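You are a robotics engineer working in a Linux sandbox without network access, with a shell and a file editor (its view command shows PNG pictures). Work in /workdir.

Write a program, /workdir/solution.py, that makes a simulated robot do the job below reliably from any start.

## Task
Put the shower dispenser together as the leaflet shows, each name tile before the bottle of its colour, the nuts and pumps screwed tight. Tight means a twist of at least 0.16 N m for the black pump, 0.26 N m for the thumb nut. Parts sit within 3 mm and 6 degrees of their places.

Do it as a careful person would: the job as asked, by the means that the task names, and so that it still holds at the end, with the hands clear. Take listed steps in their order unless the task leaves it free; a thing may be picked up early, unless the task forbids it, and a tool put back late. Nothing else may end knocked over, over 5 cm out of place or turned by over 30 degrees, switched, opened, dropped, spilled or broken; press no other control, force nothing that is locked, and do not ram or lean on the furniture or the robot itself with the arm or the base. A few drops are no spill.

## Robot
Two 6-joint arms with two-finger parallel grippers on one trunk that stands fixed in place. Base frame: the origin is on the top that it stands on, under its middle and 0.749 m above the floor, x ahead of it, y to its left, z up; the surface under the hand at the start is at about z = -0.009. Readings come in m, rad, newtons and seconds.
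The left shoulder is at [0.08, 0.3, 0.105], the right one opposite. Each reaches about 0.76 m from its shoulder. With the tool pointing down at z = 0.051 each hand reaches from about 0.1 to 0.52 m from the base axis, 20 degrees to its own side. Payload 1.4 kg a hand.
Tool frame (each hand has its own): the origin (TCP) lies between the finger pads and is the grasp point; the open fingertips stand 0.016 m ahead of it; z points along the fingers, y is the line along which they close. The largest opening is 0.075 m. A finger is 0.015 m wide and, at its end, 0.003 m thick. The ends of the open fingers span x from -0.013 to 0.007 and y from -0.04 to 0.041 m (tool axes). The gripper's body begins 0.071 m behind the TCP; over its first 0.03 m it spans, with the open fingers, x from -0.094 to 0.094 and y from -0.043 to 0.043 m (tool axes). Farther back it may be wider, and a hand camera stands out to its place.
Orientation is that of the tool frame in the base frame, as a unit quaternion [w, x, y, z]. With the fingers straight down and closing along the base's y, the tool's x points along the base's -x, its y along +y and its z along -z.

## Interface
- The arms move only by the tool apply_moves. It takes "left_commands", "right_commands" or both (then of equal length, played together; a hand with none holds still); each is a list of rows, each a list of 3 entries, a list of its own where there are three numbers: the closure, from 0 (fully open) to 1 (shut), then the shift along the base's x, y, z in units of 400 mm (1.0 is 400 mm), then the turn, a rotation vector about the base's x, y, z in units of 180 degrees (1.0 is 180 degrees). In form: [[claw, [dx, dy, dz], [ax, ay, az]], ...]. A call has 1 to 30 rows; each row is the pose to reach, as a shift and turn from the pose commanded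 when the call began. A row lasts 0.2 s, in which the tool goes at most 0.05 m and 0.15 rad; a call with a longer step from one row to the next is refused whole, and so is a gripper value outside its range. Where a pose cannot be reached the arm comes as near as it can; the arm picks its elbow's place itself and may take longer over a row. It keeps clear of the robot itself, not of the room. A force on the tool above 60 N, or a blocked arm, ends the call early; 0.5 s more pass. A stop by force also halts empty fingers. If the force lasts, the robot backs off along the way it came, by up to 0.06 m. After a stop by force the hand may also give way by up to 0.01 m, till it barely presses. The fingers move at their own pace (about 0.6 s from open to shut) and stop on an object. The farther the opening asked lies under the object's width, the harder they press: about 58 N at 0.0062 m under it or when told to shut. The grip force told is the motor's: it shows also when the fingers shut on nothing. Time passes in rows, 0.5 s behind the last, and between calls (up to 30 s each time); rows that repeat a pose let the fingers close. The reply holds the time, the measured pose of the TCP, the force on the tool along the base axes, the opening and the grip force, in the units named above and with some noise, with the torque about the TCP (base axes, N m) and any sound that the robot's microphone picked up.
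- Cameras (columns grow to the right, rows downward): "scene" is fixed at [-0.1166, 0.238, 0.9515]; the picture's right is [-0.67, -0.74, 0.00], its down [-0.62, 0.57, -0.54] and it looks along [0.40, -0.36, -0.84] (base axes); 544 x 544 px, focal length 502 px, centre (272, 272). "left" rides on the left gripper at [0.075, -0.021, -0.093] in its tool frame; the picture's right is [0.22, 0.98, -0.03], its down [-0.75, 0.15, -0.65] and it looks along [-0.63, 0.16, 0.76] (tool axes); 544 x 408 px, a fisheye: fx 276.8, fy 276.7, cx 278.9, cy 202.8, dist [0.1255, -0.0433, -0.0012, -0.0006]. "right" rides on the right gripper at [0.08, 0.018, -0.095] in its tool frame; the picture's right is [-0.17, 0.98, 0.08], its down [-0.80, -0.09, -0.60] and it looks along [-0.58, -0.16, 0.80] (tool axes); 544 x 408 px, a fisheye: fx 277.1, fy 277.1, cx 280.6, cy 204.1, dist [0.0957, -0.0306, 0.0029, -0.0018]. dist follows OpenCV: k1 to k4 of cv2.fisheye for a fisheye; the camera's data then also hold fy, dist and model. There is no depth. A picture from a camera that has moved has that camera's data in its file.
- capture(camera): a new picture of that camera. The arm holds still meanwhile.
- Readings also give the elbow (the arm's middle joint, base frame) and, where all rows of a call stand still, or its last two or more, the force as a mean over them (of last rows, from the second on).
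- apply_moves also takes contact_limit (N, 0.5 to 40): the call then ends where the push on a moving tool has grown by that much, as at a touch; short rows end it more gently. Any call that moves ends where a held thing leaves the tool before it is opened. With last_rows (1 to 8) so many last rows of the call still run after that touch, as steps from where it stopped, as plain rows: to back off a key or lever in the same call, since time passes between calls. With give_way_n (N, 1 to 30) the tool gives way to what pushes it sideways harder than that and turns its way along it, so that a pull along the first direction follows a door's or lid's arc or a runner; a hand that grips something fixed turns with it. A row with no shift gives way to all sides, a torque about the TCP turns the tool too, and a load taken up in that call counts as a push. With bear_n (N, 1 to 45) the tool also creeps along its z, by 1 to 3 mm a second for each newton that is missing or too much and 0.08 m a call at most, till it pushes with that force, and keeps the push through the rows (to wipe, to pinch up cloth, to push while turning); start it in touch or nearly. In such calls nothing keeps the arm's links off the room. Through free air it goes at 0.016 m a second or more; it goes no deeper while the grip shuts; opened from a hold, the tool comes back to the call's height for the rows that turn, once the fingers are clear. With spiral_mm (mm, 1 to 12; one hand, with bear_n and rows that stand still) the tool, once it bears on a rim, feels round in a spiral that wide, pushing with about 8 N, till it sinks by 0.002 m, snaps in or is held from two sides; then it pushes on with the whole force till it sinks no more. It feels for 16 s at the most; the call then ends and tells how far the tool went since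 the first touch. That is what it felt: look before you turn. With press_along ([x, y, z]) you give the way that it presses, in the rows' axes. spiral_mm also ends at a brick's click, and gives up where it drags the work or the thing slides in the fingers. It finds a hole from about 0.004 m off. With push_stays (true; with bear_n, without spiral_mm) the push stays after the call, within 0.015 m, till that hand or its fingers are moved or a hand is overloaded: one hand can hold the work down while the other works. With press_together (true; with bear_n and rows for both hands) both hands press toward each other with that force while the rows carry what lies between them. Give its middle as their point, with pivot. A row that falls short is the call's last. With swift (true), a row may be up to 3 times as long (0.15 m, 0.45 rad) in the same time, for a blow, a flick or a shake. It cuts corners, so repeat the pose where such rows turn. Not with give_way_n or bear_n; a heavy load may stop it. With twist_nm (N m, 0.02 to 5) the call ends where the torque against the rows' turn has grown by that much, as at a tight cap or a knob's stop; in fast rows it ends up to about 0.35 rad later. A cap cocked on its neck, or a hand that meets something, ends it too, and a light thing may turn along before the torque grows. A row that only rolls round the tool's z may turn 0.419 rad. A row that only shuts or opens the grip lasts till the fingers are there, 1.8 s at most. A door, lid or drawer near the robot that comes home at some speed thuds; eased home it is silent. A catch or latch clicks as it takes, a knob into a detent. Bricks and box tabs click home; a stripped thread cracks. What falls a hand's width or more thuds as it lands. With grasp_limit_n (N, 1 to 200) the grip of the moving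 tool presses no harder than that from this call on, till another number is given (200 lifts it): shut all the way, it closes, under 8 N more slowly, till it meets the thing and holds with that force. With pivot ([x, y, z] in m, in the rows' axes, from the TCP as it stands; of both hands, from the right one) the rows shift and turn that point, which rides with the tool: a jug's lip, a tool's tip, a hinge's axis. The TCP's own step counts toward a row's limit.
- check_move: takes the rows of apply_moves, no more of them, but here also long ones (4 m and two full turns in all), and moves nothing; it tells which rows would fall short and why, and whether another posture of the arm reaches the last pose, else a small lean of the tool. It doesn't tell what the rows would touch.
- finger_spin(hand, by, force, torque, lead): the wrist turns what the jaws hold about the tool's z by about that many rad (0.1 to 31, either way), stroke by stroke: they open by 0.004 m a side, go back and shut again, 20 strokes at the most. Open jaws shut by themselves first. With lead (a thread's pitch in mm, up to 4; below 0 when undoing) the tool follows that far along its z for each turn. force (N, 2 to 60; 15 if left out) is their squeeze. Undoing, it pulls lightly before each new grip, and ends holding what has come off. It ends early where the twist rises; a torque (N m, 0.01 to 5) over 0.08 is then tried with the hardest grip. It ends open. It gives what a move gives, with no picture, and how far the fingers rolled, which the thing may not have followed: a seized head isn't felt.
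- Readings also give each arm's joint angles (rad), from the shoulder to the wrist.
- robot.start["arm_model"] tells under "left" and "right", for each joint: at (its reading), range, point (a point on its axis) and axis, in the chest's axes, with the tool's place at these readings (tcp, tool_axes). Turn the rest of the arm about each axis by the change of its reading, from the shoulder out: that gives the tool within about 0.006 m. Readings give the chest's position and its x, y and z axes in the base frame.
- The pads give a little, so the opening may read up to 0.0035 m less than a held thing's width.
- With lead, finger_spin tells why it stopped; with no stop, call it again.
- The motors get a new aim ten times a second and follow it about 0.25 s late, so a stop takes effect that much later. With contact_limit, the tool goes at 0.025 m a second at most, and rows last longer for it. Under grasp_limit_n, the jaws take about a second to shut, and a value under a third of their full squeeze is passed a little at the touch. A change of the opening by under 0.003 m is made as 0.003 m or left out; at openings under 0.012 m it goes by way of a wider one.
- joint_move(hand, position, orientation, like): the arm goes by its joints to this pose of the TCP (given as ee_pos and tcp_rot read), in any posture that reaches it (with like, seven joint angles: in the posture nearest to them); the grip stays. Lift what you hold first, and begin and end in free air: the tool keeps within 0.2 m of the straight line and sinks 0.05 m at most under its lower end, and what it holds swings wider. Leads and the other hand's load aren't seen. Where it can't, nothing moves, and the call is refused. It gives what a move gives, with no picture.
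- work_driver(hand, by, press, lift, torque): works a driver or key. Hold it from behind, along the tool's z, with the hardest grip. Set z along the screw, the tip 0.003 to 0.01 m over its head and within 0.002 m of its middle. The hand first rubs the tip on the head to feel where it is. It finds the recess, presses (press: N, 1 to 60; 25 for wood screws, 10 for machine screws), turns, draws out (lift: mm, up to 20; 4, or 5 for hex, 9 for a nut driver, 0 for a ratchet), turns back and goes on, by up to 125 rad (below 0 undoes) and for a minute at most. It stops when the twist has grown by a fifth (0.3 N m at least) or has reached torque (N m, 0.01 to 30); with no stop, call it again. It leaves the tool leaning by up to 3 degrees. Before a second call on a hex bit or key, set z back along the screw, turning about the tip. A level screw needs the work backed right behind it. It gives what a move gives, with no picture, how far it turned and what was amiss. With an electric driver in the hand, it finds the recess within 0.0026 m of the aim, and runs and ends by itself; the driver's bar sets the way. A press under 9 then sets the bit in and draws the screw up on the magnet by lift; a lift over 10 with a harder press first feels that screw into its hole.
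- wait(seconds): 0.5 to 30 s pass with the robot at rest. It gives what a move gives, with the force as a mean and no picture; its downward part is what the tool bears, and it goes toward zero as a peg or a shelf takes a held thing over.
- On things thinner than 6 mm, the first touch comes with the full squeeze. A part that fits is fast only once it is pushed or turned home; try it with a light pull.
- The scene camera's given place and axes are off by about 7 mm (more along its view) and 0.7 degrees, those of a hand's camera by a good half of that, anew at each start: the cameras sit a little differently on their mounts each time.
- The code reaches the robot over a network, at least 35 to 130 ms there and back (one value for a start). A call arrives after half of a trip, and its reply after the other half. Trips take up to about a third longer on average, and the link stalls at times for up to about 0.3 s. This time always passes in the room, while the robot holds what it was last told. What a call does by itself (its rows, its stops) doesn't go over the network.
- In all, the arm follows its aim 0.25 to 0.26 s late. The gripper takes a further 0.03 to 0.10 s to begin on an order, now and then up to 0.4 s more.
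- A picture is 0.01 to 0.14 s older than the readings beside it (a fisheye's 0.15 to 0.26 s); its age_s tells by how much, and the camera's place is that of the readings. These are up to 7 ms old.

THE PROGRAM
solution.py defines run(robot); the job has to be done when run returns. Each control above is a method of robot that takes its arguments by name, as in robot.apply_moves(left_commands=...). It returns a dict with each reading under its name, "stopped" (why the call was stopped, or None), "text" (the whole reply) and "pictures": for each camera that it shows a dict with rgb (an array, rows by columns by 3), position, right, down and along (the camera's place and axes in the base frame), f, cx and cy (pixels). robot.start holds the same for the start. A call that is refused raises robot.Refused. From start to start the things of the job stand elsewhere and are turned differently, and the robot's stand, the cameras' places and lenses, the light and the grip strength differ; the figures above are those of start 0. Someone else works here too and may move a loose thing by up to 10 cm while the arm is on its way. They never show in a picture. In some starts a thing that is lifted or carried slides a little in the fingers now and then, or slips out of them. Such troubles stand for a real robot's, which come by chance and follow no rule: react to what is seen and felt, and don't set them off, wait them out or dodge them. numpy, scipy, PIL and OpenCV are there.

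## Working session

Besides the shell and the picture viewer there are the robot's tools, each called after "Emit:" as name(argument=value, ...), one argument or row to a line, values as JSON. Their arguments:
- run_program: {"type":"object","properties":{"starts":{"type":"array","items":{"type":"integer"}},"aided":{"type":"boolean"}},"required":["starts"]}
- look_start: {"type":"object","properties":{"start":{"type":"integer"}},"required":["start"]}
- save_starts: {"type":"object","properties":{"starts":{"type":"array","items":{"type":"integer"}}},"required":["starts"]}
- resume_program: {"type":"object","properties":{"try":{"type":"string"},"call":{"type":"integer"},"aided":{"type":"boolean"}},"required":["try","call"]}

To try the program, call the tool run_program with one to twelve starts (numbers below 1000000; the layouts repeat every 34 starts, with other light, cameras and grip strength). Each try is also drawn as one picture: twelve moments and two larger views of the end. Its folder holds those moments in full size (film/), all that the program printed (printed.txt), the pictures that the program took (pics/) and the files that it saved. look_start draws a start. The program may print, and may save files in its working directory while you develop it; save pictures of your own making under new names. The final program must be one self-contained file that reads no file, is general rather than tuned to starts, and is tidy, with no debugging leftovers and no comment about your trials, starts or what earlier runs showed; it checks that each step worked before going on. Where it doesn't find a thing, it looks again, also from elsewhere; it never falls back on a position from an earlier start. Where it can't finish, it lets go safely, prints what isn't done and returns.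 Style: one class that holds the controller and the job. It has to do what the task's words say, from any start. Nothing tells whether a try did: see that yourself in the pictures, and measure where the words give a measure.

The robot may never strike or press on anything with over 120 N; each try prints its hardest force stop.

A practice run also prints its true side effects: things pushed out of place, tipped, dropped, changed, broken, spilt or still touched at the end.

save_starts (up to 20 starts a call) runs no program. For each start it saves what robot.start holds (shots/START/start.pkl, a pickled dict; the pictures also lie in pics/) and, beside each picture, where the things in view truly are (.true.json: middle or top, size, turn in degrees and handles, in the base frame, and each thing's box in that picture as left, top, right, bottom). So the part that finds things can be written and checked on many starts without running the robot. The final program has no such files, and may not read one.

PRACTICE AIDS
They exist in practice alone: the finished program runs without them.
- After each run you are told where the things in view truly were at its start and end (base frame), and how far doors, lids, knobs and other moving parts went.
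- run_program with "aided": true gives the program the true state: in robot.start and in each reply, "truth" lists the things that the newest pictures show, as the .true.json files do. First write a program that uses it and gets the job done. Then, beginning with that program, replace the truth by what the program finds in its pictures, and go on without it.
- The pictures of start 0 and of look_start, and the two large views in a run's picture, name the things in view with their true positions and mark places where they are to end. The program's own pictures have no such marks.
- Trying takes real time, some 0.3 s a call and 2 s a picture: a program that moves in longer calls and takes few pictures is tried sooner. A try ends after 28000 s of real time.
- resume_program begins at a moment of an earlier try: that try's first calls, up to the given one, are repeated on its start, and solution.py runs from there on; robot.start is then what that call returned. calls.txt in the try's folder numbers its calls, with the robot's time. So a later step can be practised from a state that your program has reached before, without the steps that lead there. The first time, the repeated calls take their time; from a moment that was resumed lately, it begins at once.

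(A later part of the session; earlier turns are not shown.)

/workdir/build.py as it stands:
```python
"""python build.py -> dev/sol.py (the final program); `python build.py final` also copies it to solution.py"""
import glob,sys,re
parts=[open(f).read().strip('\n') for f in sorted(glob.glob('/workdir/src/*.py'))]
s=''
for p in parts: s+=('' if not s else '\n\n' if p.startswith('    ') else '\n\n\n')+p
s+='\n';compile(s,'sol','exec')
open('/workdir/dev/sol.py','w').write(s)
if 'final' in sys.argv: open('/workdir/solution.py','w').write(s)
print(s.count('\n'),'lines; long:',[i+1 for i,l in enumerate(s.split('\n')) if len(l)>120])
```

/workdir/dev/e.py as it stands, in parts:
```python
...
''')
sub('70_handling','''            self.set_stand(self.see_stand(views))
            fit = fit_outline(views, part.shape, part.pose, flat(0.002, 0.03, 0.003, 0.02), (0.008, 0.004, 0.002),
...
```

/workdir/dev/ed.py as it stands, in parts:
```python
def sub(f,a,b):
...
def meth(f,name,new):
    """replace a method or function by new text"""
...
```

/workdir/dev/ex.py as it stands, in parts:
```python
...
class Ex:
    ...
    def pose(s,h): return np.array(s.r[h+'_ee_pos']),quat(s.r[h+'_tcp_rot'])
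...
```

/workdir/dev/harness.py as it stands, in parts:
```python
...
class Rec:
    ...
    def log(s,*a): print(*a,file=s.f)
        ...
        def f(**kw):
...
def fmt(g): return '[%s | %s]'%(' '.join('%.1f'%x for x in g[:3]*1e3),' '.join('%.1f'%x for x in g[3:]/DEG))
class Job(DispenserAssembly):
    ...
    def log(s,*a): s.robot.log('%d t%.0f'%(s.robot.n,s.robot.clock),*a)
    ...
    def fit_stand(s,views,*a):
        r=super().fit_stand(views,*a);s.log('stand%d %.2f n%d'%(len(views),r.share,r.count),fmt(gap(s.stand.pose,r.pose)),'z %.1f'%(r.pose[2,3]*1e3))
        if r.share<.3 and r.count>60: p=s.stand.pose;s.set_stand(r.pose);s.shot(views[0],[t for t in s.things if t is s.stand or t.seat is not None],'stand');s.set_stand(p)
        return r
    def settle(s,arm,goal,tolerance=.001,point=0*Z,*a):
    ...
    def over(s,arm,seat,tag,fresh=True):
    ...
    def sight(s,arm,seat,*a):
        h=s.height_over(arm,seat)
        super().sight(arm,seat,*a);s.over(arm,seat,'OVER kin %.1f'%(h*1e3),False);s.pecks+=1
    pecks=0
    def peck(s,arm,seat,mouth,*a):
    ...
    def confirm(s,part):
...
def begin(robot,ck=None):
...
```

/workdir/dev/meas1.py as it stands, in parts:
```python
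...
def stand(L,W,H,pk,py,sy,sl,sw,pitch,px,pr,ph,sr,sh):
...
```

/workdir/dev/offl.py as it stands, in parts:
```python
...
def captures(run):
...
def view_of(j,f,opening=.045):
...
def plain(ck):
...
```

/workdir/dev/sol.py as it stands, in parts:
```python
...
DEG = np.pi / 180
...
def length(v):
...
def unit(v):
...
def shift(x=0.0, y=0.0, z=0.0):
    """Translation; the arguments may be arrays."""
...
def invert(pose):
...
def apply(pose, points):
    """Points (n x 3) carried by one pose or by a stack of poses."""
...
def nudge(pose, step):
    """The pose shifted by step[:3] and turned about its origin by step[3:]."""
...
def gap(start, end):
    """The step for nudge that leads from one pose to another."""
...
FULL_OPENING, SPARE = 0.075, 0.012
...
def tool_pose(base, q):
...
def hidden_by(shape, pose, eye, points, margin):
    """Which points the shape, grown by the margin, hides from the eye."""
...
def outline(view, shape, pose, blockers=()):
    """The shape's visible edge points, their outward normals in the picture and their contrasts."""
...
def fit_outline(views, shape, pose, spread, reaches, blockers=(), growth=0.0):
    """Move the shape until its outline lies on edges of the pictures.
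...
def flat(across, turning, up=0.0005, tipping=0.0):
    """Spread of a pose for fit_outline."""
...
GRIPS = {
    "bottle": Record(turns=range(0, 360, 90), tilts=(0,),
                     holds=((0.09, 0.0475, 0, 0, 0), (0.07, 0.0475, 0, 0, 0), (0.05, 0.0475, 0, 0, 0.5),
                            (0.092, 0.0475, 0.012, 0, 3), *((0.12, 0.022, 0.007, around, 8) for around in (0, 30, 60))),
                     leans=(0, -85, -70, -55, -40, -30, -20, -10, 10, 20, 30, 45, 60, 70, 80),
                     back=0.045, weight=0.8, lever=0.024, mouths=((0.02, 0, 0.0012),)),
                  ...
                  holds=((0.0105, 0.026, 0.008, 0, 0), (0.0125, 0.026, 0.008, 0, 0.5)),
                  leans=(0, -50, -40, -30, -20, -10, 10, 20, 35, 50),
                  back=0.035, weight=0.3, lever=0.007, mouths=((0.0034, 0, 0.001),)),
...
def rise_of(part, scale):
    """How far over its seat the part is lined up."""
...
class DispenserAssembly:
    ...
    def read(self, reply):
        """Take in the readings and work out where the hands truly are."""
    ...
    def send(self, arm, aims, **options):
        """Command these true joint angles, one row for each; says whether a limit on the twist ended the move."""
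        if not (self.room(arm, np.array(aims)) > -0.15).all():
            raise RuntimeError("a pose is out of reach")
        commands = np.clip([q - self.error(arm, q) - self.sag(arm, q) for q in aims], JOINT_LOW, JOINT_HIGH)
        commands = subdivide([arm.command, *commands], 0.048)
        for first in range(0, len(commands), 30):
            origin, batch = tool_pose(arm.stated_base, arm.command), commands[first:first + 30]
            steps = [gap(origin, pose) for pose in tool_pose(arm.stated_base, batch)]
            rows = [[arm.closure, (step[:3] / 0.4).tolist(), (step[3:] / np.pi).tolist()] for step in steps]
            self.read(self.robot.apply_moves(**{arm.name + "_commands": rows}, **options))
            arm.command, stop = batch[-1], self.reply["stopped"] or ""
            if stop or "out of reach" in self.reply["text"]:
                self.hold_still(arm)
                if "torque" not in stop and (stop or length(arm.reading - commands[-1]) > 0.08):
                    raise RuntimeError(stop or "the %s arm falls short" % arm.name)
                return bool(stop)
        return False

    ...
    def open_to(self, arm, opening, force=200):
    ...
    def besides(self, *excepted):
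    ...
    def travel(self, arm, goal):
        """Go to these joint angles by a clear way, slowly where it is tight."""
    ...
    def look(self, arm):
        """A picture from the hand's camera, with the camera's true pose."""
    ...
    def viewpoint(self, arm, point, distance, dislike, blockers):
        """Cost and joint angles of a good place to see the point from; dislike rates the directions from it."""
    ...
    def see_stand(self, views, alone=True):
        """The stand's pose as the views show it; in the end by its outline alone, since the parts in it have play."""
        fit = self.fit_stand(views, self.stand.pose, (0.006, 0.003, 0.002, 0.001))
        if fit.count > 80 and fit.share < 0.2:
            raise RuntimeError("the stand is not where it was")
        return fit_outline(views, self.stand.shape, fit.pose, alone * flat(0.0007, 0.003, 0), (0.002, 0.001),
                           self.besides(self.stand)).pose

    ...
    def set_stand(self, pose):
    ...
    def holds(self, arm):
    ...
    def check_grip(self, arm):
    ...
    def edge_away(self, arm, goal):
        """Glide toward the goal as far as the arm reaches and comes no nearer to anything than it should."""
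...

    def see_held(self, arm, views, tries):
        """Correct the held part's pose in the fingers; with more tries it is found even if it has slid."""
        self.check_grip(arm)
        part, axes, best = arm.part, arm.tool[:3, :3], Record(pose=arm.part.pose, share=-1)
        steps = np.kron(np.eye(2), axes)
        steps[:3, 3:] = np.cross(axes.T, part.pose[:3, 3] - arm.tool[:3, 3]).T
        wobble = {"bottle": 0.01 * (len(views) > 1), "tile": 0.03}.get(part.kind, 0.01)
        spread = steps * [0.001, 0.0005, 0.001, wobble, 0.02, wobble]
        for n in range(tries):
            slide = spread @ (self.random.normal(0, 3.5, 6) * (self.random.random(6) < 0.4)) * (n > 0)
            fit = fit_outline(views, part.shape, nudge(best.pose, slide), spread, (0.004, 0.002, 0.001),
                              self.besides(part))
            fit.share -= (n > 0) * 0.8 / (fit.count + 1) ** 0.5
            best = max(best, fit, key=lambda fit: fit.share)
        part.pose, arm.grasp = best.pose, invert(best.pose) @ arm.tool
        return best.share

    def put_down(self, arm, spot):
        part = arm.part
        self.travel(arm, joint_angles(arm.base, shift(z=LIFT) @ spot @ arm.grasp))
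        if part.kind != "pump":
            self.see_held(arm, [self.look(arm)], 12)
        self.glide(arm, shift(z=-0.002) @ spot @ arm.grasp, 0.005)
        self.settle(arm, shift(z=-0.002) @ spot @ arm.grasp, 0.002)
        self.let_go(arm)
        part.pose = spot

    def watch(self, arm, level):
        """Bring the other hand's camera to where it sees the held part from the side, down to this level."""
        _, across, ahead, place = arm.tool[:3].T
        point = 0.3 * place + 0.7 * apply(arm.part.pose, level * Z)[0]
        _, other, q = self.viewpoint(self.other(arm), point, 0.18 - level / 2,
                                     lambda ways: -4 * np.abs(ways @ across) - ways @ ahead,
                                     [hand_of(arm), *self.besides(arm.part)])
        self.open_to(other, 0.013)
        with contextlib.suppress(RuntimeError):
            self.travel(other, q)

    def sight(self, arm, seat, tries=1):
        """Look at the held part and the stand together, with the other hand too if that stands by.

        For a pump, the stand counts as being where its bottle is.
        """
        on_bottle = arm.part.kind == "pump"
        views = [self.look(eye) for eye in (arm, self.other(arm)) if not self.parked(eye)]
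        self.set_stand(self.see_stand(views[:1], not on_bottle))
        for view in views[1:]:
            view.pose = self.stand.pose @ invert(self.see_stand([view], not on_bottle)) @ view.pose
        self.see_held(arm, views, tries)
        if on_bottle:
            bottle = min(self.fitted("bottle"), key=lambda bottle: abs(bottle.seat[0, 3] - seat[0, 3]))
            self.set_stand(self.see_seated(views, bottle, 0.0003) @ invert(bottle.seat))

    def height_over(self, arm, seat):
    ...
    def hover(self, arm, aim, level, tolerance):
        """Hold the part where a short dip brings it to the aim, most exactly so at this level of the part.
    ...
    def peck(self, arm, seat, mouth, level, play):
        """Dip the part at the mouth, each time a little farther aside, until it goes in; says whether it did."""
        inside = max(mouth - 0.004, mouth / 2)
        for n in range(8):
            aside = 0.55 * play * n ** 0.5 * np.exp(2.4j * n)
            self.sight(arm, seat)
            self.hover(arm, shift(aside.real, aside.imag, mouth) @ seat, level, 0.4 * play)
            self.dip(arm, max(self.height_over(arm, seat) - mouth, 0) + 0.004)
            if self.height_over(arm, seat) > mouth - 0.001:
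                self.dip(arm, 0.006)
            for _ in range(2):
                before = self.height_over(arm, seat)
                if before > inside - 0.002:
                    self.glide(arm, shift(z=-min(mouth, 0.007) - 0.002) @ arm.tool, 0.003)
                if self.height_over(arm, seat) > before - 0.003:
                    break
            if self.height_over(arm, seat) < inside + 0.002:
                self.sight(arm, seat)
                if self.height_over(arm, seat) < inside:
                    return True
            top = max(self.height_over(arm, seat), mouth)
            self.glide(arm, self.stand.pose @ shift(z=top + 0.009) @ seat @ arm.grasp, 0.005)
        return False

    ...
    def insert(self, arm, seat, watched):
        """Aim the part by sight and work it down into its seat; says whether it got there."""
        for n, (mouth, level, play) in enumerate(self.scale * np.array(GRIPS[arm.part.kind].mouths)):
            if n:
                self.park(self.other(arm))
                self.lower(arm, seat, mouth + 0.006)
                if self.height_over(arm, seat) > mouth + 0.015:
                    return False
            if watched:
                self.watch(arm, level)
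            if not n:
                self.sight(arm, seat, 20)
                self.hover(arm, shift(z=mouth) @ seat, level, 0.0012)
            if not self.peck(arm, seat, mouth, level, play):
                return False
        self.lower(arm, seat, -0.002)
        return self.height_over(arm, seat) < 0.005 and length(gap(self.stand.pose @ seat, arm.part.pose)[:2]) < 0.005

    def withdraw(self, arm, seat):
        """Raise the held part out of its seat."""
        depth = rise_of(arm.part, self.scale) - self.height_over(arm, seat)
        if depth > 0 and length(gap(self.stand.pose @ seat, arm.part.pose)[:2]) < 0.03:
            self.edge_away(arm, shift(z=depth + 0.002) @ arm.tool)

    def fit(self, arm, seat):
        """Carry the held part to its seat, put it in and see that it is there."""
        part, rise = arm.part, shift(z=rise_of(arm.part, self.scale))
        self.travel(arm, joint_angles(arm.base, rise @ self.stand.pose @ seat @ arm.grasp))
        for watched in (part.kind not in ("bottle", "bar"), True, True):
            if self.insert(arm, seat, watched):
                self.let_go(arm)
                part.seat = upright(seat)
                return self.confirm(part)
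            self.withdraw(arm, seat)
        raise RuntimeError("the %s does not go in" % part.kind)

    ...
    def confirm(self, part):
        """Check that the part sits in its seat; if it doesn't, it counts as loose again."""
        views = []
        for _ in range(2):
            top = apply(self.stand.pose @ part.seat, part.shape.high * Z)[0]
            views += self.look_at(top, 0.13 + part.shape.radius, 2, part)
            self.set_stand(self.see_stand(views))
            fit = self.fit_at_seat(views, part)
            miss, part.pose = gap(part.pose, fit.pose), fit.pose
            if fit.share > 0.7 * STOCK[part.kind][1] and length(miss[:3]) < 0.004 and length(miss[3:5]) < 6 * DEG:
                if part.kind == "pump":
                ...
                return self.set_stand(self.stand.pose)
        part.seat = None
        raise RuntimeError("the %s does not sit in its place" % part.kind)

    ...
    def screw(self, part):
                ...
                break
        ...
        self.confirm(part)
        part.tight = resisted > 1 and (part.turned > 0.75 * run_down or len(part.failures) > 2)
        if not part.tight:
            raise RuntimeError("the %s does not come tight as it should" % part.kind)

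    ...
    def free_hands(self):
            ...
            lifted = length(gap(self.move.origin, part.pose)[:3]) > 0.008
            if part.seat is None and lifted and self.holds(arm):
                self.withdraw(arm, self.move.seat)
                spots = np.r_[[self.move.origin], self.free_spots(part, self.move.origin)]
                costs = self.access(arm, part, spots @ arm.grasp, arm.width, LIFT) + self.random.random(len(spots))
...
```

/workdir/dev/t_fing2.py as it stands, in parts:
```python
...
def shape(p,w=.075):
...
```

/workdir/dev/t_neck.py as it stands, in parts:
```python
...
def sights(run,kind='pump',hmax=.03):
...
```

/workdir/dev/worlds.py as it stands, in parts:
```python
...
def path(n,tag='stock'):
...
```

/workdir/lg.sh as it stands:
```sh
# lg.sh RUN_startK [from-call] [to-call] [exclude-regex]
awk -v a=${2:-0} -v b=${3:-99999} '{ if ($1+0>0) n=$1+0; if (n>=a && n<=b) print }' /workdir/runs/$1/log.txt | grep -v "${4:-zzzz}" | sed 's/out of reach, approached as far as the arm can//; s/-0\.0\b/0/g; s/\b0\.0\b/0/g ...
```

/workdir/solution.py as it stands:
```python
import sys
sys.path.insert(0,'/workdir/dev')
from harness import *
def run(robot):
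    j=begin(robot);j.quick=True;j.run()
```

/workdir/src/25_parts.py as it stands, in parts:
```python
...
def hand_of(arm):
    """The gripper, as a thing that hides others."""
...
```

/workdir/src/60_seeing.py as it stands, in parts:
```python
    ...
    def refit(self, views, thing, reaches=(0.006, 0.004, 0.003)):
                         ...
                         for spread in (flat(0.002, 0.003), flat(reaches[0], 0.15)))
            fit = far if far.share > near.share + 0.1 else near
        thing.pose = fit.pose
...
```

View /workdir/v/a.jpg

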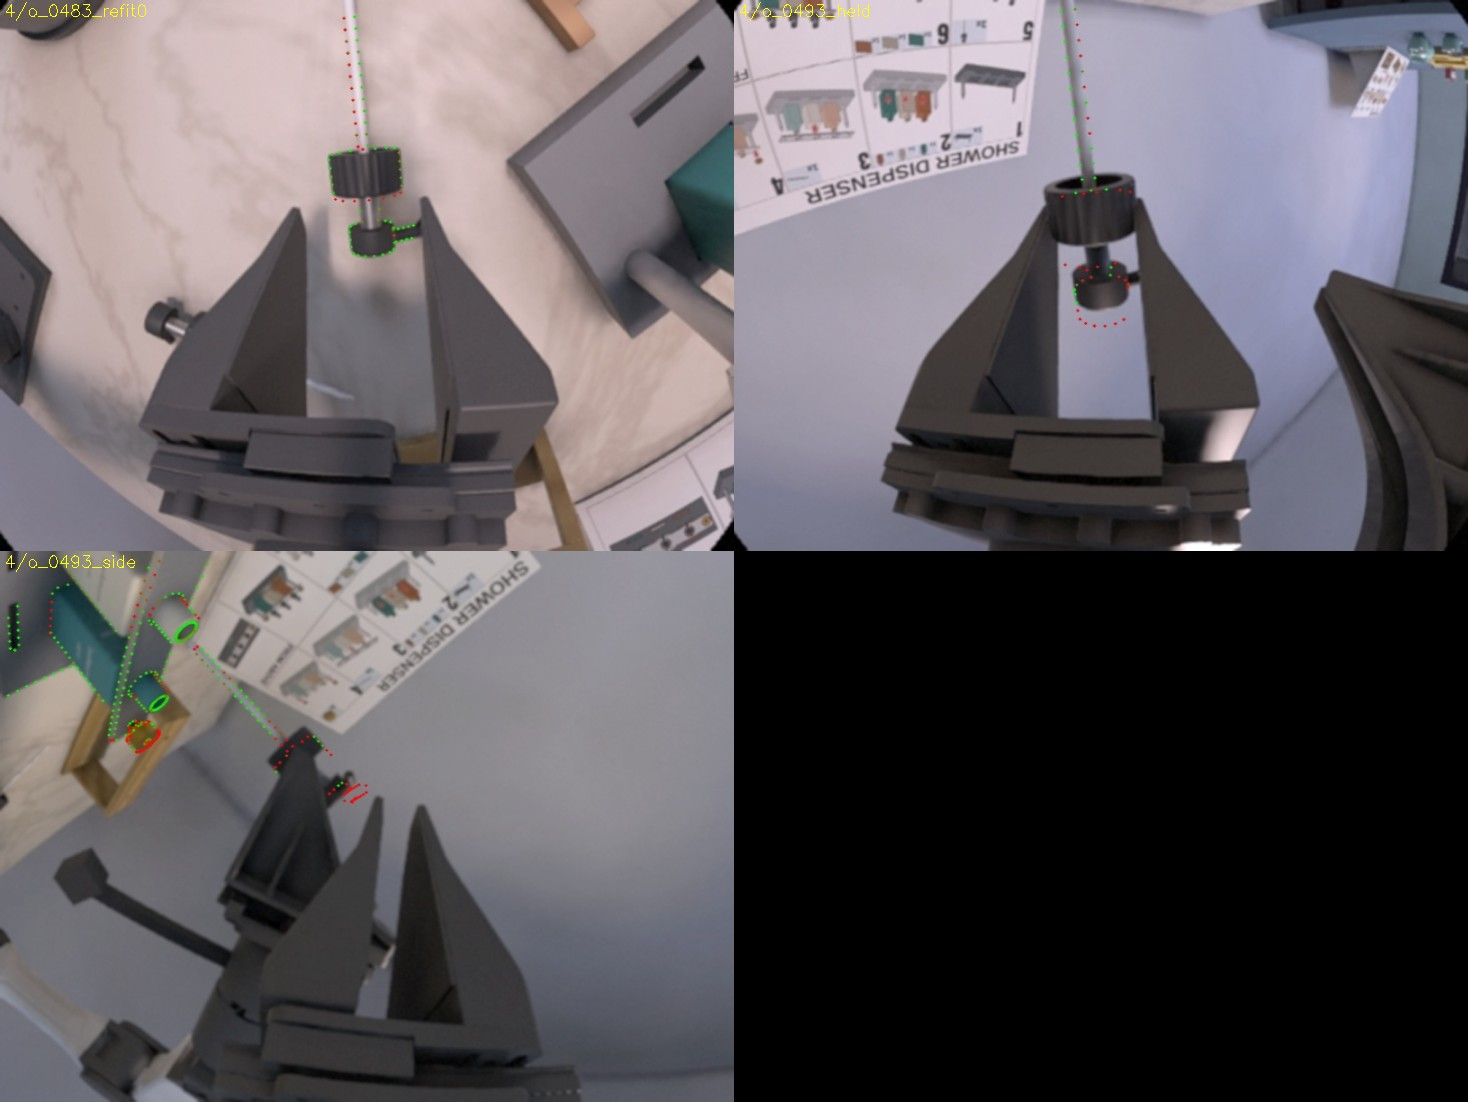

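```bash
cd /workdir/dev && cat > /tmp/e4.py <<'EOF'
import sys;sys.path.insert(0,'/workdir/dev')
from t_neck import *
def held(j,arm,views,growth,n=3):
    part=arm.part;axes=arm.tool[:3,:3];pose=part.pose
    steps=np.kron(np.eye(2),axes);steps[:3,3:]=np.cross(axes.T,part.pose[:3,3]-arm.tool[:3,3]).T
    for _ in range(n): f=fit_outline(views,part.shape,pose,steps*[.001,.0005,.001,.01,.02,.01],(.004,.002,.001),j.besides(part),growth);pose=f.pose
    return f
for run in ['035_start3','035_start16','035_start1']:
    L={int(l.split()[0]):l.split('thumb nut')[1].split('yaw')[0] for l in open('/workdir/runs/%s/log.txt'%run) if 'OVER' in l and 'thumb nut' in l}
    for j,n,arm,seat,views in sights(run,'nut'):
        j.set_stand(j.see_stand(views[:1]))
        for v in views[1:]: v.pose=j.stand.pose@invert(j.see_stand([v]))@v.pose
        def s(p): g=gap(seat,invert(j.stand.pose)@p);return '(%4.1f %4.1f %5.1f t%.0f)'%(g[0]*1e3,g[1]*1e3,(g[2]+seat[2,3])*1e3,length(g[3:5])/DEG)
        F=[held(j,arm,V,g) for V in(views[:1],views) for g in(0,.02)]
        print(run[9:],n,'prior',s(arm.part.pose),*[s(f.pose) for f in F],'f %.3f %.3f'%(F[1].factor,F[3].factor),L.get(n+len(views)))
EOF
python /tmp/e4.py
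```

```text
3 326 prior (-5.4 -4.2 146.6 t1) (-5.5 -4.1 146.4 t2) (-5.5 -4.3 146.5 t2) (-5.0 -3.2 145.9 t1) (-4.9 -3.2 145.8 t1) f 0.999 1.001  (-4 -5) foot 146 
3 331 prior ( 0.2  0.2 145.8 t1) ( 0.1 -0.1 145.8 t0) ( 0.2 -0.1 145.7 t0) ( 0.4  0.3 145.5 t0) ( 0.4  0.2 145.5 t0) f 1.003 1.002  (0 -1) foot 145 
3 339 prior (-0.2  0.4 130.8 t1) (-0.4  0.4 131.0 t1) (-0.4  0.6 131.0 t1) (-0.3  0.7 130.9 t1) (-0.2  0.7 131.0 t1) f 0.999 0.996  (-1 -1) foot 131 
3 377 prior ( 1.1 -0.4 150.5 t0) ( 1.4 -0.4 148.6 t1) ( 1.6 -0.6 149.5 t1) ( 1.2 -0.0 148.9 t2) ( 1.2  0.1 148.8 t2) f 0.979 1.008  (0 1) foot 149 
3 380 prior ( 0.0 -1.0 143.6 t1) ( 0.4 -1.5 142.9 t1) ( 0.4 -1.5 143.3 t1) (-0.2 -0.9 143.9 t1) (-0.3 -0.5 143.6 t2) f 0.992 1.020  (-1 -0) foot 144 
3 393 prior ( 0.3  0.1 130.7 t1) ( 0.3 -0.2 130.4 t2) ( 0.9 -0.4 130.3 t1) ( 0.2  0.1 130.9 t1) ( 0.1  0.1 130.9 t1) f 0.980 1.002  (-1 2) foot 131 
16 304 prior (-1.0 -0.8 133.9 t0) (-1.7 -1.4 134.9 t1) (-1.6 -1.1 134.5 t1) (-1.7 -1.4 134.9 t1) (-1.6 -1.1 134.5 t1) f 1.011 1.011  (-2 -2) foot 135 
16 307 prior ( 0.2 -0.5 129.7 t1) (-0.2 -1.1 130.3 t2) (-0.1 -0.9 130.0 t2) (-0.2 -1.1 130.3 t2) (-0.1 -0.9 130.0 t2) f 1.007 1.007  (-0 -2) foot 130 
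16 320 prior (-0.1  0.1 118.8 t4) (-0.0 -0.3 119.1 t3) (-0.5 -1.1 119.3 t4) (-0.0 -0.3 119.1 t3) (-0.5 -1.1 119.3 t4) f 1.023 1.023  (-1 -0) foot 119 
16 360 prior (-0.7  2.7 131.9 t0) (-0.0  3.2 129.8 t2) (-0.3  3.6 131.0 t2) (-0.7  4.0 133.0 t3) (-0.8  4.3 133.6 t2) f 0.989 0.975  (-1 4) foot 134 
16 364 prior ( 0.5 -1.3 127.5 t1) ( 1.1 -2.4 125.4 t3) ( 0.8 -2.0 126.7 t2) ( 0.1 -1.1 128.8 t1) ( 0.2 -1.1 129.7 t2) f 0.988 0.971  (0 -1) foot 129 
16 377 prior (-0.0  0.3 118.6 t1) ( 0.3 -0.5 116.3 t3) ( 0.1 -0.2 117.7 t2) ( 0.1 -0.2 117.4 t2) ( 0.1 -0.0 117.8 t2) f 0.987 0.987  (0 -0) foot 119 
1 322 prior ( 0.9  3.4 141.9 t0) ( 0.8  1.7 143.4 t0) ( 0.3  2.4 142.4 t1) ( 0.8  1.7 143.4 t0) ( 0.3  2.4 142.4 t1) f 1.015 1.015  (0 1) foot 143 
1 326 prior (-0.0  0.2 139.5 t0) ( 0.4 -0.8 140.3 t1) ( 0.1 -0.3 139.7 t1) ( 0.4 -0.8 140.3 t1) ( 0.1 -0.3 139.7 t1) f 1.007 1.007  (1 -1) foot 139 
1 339 prior (-0.1 -0.4 128.6 t3) ( 0.6 -1.5 129.5 t2) ( 0.2 -1.0 128.8 t3) ( 0.6 -1.7 129.6 t2) ( 0.2 -1.1 128.9 t3) f 1.012 1.009  (-0 -1) foot 128 
```

```bash
cd /workdir/dev && cat > /tmp/e5.py <<'EOF'
import sys;sys.path.insert(0,'/workdir/dev')
from ed import *
meth('50_motion','hold_still','''
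    def hold_still(self, stopped):
        """Make the measured poses the commanded ones, which are unknown for both arms once one has been stopped."""
        for arm in (self.other(stopped), stopped):
            arm.command = arm.reading
            with contextlib.suppress(self.robot.Refused):
                self.read(self.robot.joint_move(hand=arm.name, position=self.reply[arm.name + "_ee_pos"],
                                                orientation=self.reply[arm.name + "_tcp_rot"],
                                                like=self.reply[arm.name + "_joint angles"]))
''')
meth('70_handling','see_held','''
    def see_held(self, arm, views):
        """Correct the held part's pose in the fingers, also where it has slid or swung between them."""
        self.check_grip(arm)
        part, axes = arm.part, arm.tool[:3, :3]
        steps = np.kron(np.eye(2), axes)
        steps[:3, 3:] = np.cross(axes.T, part.pose[:3, 3] - arm.tool[:3, 3]).T
        wobble = {"bottle": 0.01 * (len(views) > 1), "tile": 0.03}.get(part.kind, 0.01)
        spread = steps * [0.001, 0.0005, 0.001, wobble, 0.02, wobble]
        slides = [(x, 0, z, 0, 0, 0) for x in (0, -4, 4, -8, 8) for z in (0, -4, 4, 8)]
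        slides += [(0, 0, 0, 0, swing, 0) for swing in (-12, -8, -4, 4, 8, 12)]
        fits = [fit_outline(views, part.shape, nudge(part.pose, spread @ slide), spread, (0.004, 0.002, 0.001),
                            self.besides(part), 0.02) for slide in slides]
        best = max(fits, key=lambda fit: fit.share - (fit is not fits[0]) * 0.8 / (fit.count + 1) ** 0.5)
        part.pose, arm.grasp = best.pose, invert(best.pose) @ arm.tool
        return best.share
''')
sub('70_handling','self.see_held(arm, [self.look(arm)], 12)','self.see_held(arm, [self.look(arm)])')
sub('70_handling','def sight(self, arm, seat, tries=1):','def sight(self, arm, seat):')
sub('70_handling','self.see_held(arm, views, tries)','self.see_held(arm, views)')
sub('70_handling','self.sight(arm, seat, 20)','self.sight(arm, seat)')
meth('70_handling','watch','''
    def watch(self, arm, level):
        """Bring the other hand's camera to where it sees the held part from the side, down to this level."""
        part, hand, (_, across, ahead, place) = arm.part, hand_of(arm), arm.tool[:3].T
        point, marks = 0.3 * place + 0.7 * apply(part.pose, level * Z)[0], apply(part.pose, part.shape.edges[::9, :3])

        def dislike(ways):
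            seen = np.mean([~hidden_by(hand.shape, hand.pose, mark, point + 0.2 * ways, 0.001) for mark in marks], 0)
            return -4 * np.abs(ways @ across) - ways @ ahead - 25 * np.minimum(seen, 0.3)

        _, other, q = self.viewpoint(self.other(arm), point, 0.18 - level / 2, dislike, self.besides(part))
        self.open_to(other, 0.013)
        with contextlib.suppress(RuntimeError):
            self.travel(other, q)
''')
meth('70_handling','withdraw','''
    def withdraw(self, arm, seat):
        """Raise the held part out of its seat; says whether it is clear of it."""
        for _ in range(4):
            depth = rise_of(arm.part, self.scale) - self.height_over(arm, seat)
            if depth < 0.005 or length(gap(self.stand.pose @ seat, arm.part.pose)[:2]) > 0.03:
                return True
            self.edge_away(arm, shift(z=depth + 0.003) @ arm.tool)
        return False
''')
sub('80_job','''            if part.seat is None and lifted and self.holds(arm):
                self.withdraw(arm, self.move.seat)
''','''            if part.seat is None and lifted and self.holds(arm) and self.withdraw(arm, self.move.seat):
''')
EOF
python /tmp/e5.py && cd .. && python build.py && cd dev && cat > t_last.py <<'EOF'
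from offl import *
# near/far shares of the last look for each ck_*take
for run in sys.argv[1:]:
    C=captures(run)
    for ck in sorted(glob.glob('/workdir/runs/%s/ck_*take*'%run)):
        j,n,T=plain(ck[len('/workdir/runs/'):]);m=j.extra;c=min([c for c in C if c>n],default=0)
        if not c or c>n+8 or np.isinf(m.cost): continue
        v=view_of(j,C[c],m.width+SPARE);p=m.part
        F=[fit_outline([v],p.shape,p.pose,s,(.008,.004,.002),j.besides(p)) for s in(flat(.002,.003),flat(.008,.15))]
        if abs(F[1].share-F[0].share)>.04: print(run[9:],n,p.kind,*['%.2f %s'%(f.share,fmt(gap(p.pose,f.pose))) for f in F])
EOF
python t_last.py 037_start4 037_start33 037_start16 035_start3 035_start16 035_start1 035_start4
```

```text
1868 lines; long: []
4 205 bottle 0.61 [-0.2 1.5 0.7 | -0.0 0.0 -0.2] 0.67 [-0.3 1.9 0.4 | 0.0 0.0 -2.6]
3 595 pump 0.52 [-0.7 -0.9 -0.4 | -0.0 -0.0 -0.3] 0.42 [-0.2 -1.2 -0.5 | 0.0 -0.0 -2.4]
3 795 pump 0.56 [1.0 -0.5 0.0 | 0.0 -0.0 -0.2] 0.45 [-0.7 0.4 -0.0 | 0.0 0.0 1.4]
16 163 bottle 0.69 [1.7 0.9 -0.9 | 0.0 0.0 -0.3] 0.77 [1.7 0.7 -0.9 | -0.0 0.0 -2.6]
16 1439 tile 0.62 [-0.2 1.5 -0.2 | -0.0 0.0 -0.0] 0.50 [1.1 1.8 -0.2 | 0.0 0.0 5.4]
1 618 pump 0.64 [-0.7 -0.7 -0.5 | -0.0 0.0 -0.6] 0.71 [-0.7 -0.9 -0.7 | 0.0 0.0 -1.0]
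```

```bash
cd /workdir && sed -i 's/far.share > near.share + 0.1 else/far.share > near.share + 0.2 else/' src/60_seeing.py && python build.py && ./lg.sh 037_start33 955 990 "settle\|width" | cut -c1-130; grep -A14 "^343 t746 TAKE" runs/037_start33/log.txt | cut -c1-260; ./lg.sh 037_start4 222 272 "stand\|width" | cut -c1-130
```

```text
1868 lines; long: []
956 t2027 stroke pump 1.79  black pump (-4 -6) foot 41 yaw -31 tilt 0
956 t2027 take pump right cost 6.0 lean -48 w32 [ 0.329 -0.043  0.127] angle 132
960 t2039 stand1 0.71 n217 [0.1 -1.0 1.3 | -0.1 0 -0.2] z 0.2
966 t2048 stroke pump 1.82 RESISTED black pump (-5 -6) foot 41 yaw -41 tilt 0
966 t2048 take pump right cost 6.2 lean -48 w32 [ 0.329 -0.044  0.129] angle 120
969 t2052 stand1 0.68 n196 [-0.1 1.4 -0.4 | 0 0 0] z -0.3
   MOVED dispenser stand (0.327, 0.035, 0.06) [0.322, 0.037, 0.06] call 975
978 t2065 stroke pump 1.84 RESISTED black pump (-5 -5) foot 41 yaw -42 tilt 0
982 t2073 stand2 0.33 n642 [0.5 -1.8 -0.4 | 0.1 0.1 -1.5] z -0.6
986 t2079 stand4 0.31 n1147 [-0.3 0.7 -0.6 | 0.1 0 0.1] z -1.3
986 t2079 UNSEATED black pump (-5 -5) foot 41 yaw -42 tilt 0 want foot 41
986 t2079 MISHAP pump the pump does not sit in its place @ advance screw confirm
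986 t2079 GIVEUP pump
343 t746 TAKE nut left cost 4.7 lean -40 w27 [ 0.03  -0.153  0.   ] 
347 t756 refit1 nut 0.62 [0.9 -0.9 -0.2 | 0.0 -0.0 -0.0] true off 3 tilt 0/0
347 t756 settle 0 [-0.8 1.9 0.9 | -0.3 -0.2 0.0] -> [-0.8 1.9 0.9 | -0.3 -0.2 0.0]
   #348 apply_moves left hand out of reach, approached as far as the arm can: row 4 (row 4: the arm would meet the robot's body; short by 0.007 m and 0.0 rad)
   #350 apply_moves left hand out of reach, approached as far as the arm can: row 1 (row 1: the arm would meet the robot's body; short by 0.005 m and 0.0 rad)
   #352 apply_moves left hand out of reach, approached as far as the arm can: row 1 (row 1: the arm would meet the robot's body; short by 0.009 m and 0.017 rad)
   #354 apply_moves left hand out of reach, approached as far as the arm can: row 1 (row 1: the arm would meet the robot's body; short by 0.01 m and 0.017 rad)
   #356 apply_moves left hand out of reach, approached as far as the arm can: row 1 (row 1: the arm would meet the robot's body; short by 0.01 m and 0.035 rad)
   #358 apply_moves left hand out of reach, approached as far as the arm can: row 1 (row 1: the arm would meet the robot's body; short by 0.009 m and 0.035 rad)
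363 t774 settle 14 [3.6 9.2 11.7 | -0.5 -0.2 -0.1] -> [0.8 1.0 2.3 | -1.6 -0.5 -1.0]
364 t775 width 26.4 of 26.7
370 t788 stand1 0.69 n459 [0.6 1.7 -0.4 | 0.0 0.1 -0.1] z -0.4
370 t788 stand1 0.79 n327 [-0.5 0.0 0.4 | 0.2 0.1 -0.1] z -0.0
370 t788 held 0.52 [-0.5 0.5 0.3 | -0.2 0.3 0.1]
370 t788 OVER kin 13.6 [1.6 -2.1 14.0 | -0.5 0.5 0.3] thumb nut (2 -3) foot 143 yaw -53 tilt 0
227 t472 settle 9 [1.4 -1.2 2.9 | 0.8 1.5 -0.3] -> [0.4 -0.3 0.4 | 0.6 1.9 -1.5]
232 t479 held 0.45 [0.1 0 -0.7 | 0 -0.5 0]
232 t479 OVER kin 31.6 [0.9 1.7 32.5 | 0.3 0.6 -0.3] cream bottle (-0 0) foot 36 yaw 269 tilt 1
241 t492 settle 9 [0 -1.4 8.6 | 0.7 0.5 -0.3] -> [0.3 -0.2 1.6 | 1.0 1.6 0.6]
245 t498 held 0.59 [-4.0 1.2 -0.5 | 0 -2.2 0]
245 t498 OVER kin 10.4 [-3.9 -0.7 10.6 | -2.2 2.8 1.2] cream bottle (-2 2) foot 14 yaw 270 tilt 2
245 t498 PECK bottle mouth 20.0 3 True
247 t501 RETRY bottle
252 t510 held 0.66 [2.8 -0.9 3.9 | 0.8 3.1 0.4]
252 t510 OVER kin 32.2 [0.4 0.8 28.3 | 0.8 -2.8 0] cream bottle (-2 -0) foot 34 yaw 270 tilt 3
255 t514 settle 3 [-1.1 -0.2 1.5 | -2.7 0.8 0] -> [0.5 -0.3 0.1 | -2.4 0.5 -0.1]
257 t514 held 0.66 [0 -0.1 0.3 | 0.1 0.1 0.2]
257 t514 OVER kin 26.9 [1.0 3.1 27.4 | 1.3 -2.6 -0.4] cream bottle (-1 1) foot 33 yaw 270 tilt 3
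266 t526 settle 9 [1.8 -1.1 3.5 | -2.6 -0.3 -0.4] -> [0.2 0.4 0.4 | -1.9 0.4 0.1]
270 t530 held 0.65 [-0.4 0.1 -0.4 | -0.1 -0.4 0.4]
270 t530 OVER kin 12.2 [-1.3 0.7 12.2 | -0.3 -1.5 0] cream bottle (-2 1) foot 19 yaw 270 tilt 2
270 t530 PECK bottle mouth 20.0 2 True
```

```bash
cd /workdir/dev && cat > /tmp/e6.py <<'EOF'
import sys;sys.path.insert(0,'/workdir/dev')
from ed import *
sub('60_seeing','''        fit = self.fit_stand(views, self.stand.pose, (0.006, 0.003, 0.002, 0.001))
''','''        near, far = (self.fit_stand(views, self.stand.pose, first + (0.006, 0.003, 0.002, 0.001))
                     for first in ((), (0.018, 0.012, 0.008)))
        fit = far if far.share > near.share + 0.15 else near
''')
sub('70_handling','''        self.confirm(part)
        part.tight = resisted > 1 and (part.turned > 0.75 * run_down or len(part.failures) > 2)
''','''        part.tight = resisted > 1 and (part.turned > 0.75 * run_down or len(part.failures) > 2)
        self.confirm(part)
''')
sub('70_handling','''        part.seat = None
        raise RuntimeError("the %s does not sit''','''        if not (part.tight and part.turned):
            part.seat, part.turned = None, 0.0
        raise RuntimeError("the %s does not sit''')
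sub('70_handling','''if it doesn't, it counts as loose again."""''','''if it doesn't, it counts as loose again unless it is screwed fast."""''')
sub('45_grips','leans=(0, -50, -40, -30, -20, -10, 10, 20, 35, 50),','leans=(0, -80, -65, -50, -40, -30, -20, -10, 10, 20, 35, 50, 65, 80),')
sub('/workdir/dev/harness.py',"r=super().fit_stand(views,*a);s.log(","r=super().fit_stand(views,*a)\n        if a[1][0]==.018: return r\n        s.log(")
sub('/workdir/dev/harness.py',"s.over(arm,seat,'OVER kin %.1f'%(h*1e3),False);s.pecks+=1","s.over(arm,seat,'OVER kin %.1f'%(h*1e3),False)\n    def hover(s,*a): s.pecks+=1;super().hover(*a)")
EOF
python /tmp/e6.py && cd .. && python build.py && cat > sm.sh <<'EOF'
# sm.sh RUN : one short block per start
for d in /workdir/runs/$1_start*; do echo "== ${d##*_}: $(grep -h "PECK" $d/log.txt | awk '{printf "%s%s%s ", substr($4,1,1), $7, ($8=="True"?"":"!")}') | $(grep -h TIGHT $d/log.txt | awk '{printf "%s ", $5}') | $(grep -h END $d/log.txt | cut -d' ' -f2,5-)"; grep -h "RETRY\|MISHAP\|MOVED\|GIVEUP\|UNSEATED\|SEARCH\|heard\|stopped" $d/log.txt | cut -c1-140 | head -${2:-8}; done
EOF
chmod +x sm.sh; ./sm.sh 037 0; cat > solution.py <<'EOF'
import sys
sys.path.insert(0,'/workdir/dev')
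from harness import *
def run(robot):
    j=begin(robot);j.run()
EOF
cp solution.py data/whole_full.py; cd dev; cat > /tmp/e7.py <<'EOF'
import sys;sys.path.insert(0,'/workdir/dev')
from t_neck import *
for kind in('nut','pump'):
  for run in ['035_start16','035_start1']:
    for i,(j,n,arm,seat,views) in enumerate(sights(run,kind,1)):
        if i>1: break
        t=time.process_time();j.set_stand(j.see_stand(views[:1]));sh=j.see_held(arm,views);t1=time.process_time()
        got=[];j.open_to=lambda *a:None;j.travel=lambda a,q:got.append((a,q))
        j.watch(arm,GRIPS[kind].mouths[0][1]*i);a,q=got[0];v=copy.copy(views[1]);v.pose=tool_pose(a.base,q)@a.camera
        w=unit(v.pose[:3,3]-arm.part.pose[:3,3])
        print(run,kind,'%.2f cpu %.1f %.1f'%(sh,t1-t,time.process_time()-t1),'witness sees',len(outline(v,arm.part.shape,arm.part.pose,j.besides(arm.part)).points),'was',len(outline(views[1],arm.part.shape,arm.part.pose,j.besides(arm.part)).points),'dir',(w@arm.tool[:3,:3]).round(2),'parallax %.0f'%(np.arccos(w@unit(views[0].pose[:3,3]-arm.part.pose[:3,3]))/DEG))
EOF
python /tmp/e7.py
```

```text
1871 lines; long: []
== start1: b2 b2 b2 b2 b2 n2 n4 p2 p2 p2 p8! p2 p8! p3 p8!  | 1.71  | t3253 180 {'pump': np.int64(2), 'tile': 3}
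== start16: b2 b4 b2 b2 b2 n2 p2 p2 p2 p2 p2 p9! p2 p2 t8! t8! t8! t4 t2 t3  | 1.99 1.99 2.00  | t3160 168 {'nut': 2}
== start33: b2 b2 b2 b2 b2 n2 n2 p2 p2 p2 p3 p2 p2 t8! t3 t8! t8! t7 t8! t8! t8! t7 t2  | 1.83 1.81  | t4023 176 {'pump': np.int64(1)}
== start4: b2 b2 b3 b2 b2 b2 n2 n2 p2 p16! p2 p2 p4 p2 p2 p2 p2 t2 t2 t2  | 1.88 1.88 1.86  | t2398 120 {}
035_start16 nut 0.67 cpu 0.3 0.1 witness sees 22 was 0 dir [ 0.4  -0.69 -0.6 ] parallax 38
035_start16 nut 0.66 cpu 0.3 0.1 witness sees 22 was 0 dir [ 0.48 -0.77 -0.43] parallax 46
035_start1 nut 0.64 cpu 0.4 0.1 witness sees 25 was 0 dir [ 0.43  0.73 -0.53] parallax 40
035_start1 nut 0.61 cpu 0.3 0.1 witness sees 23 was 2 dir [ 0.35  0.8  -0.48] parallax 47
035_start16 pump 0.64 cpu 0.3 0.1 witness sees 70 was 37 dir [ 0.32  0.94 -0.13] parallax 77
035_start16 pump 0.67 cpu 0.3 0.1 witness sees 56 was 39 dir [ 0.02  0.99 -0.13] parallax 89
035_start1 pump 0.62 cpu 0.4 0.1 witness sees 69 was 69 dir [ 0.14  0.92 -0.36] parallax 74
035_start1 pump 0.58 cpu 0.4 0.1 witness sees 55 was 69 dir [0.19 0.98 0.04] parallax 90
```

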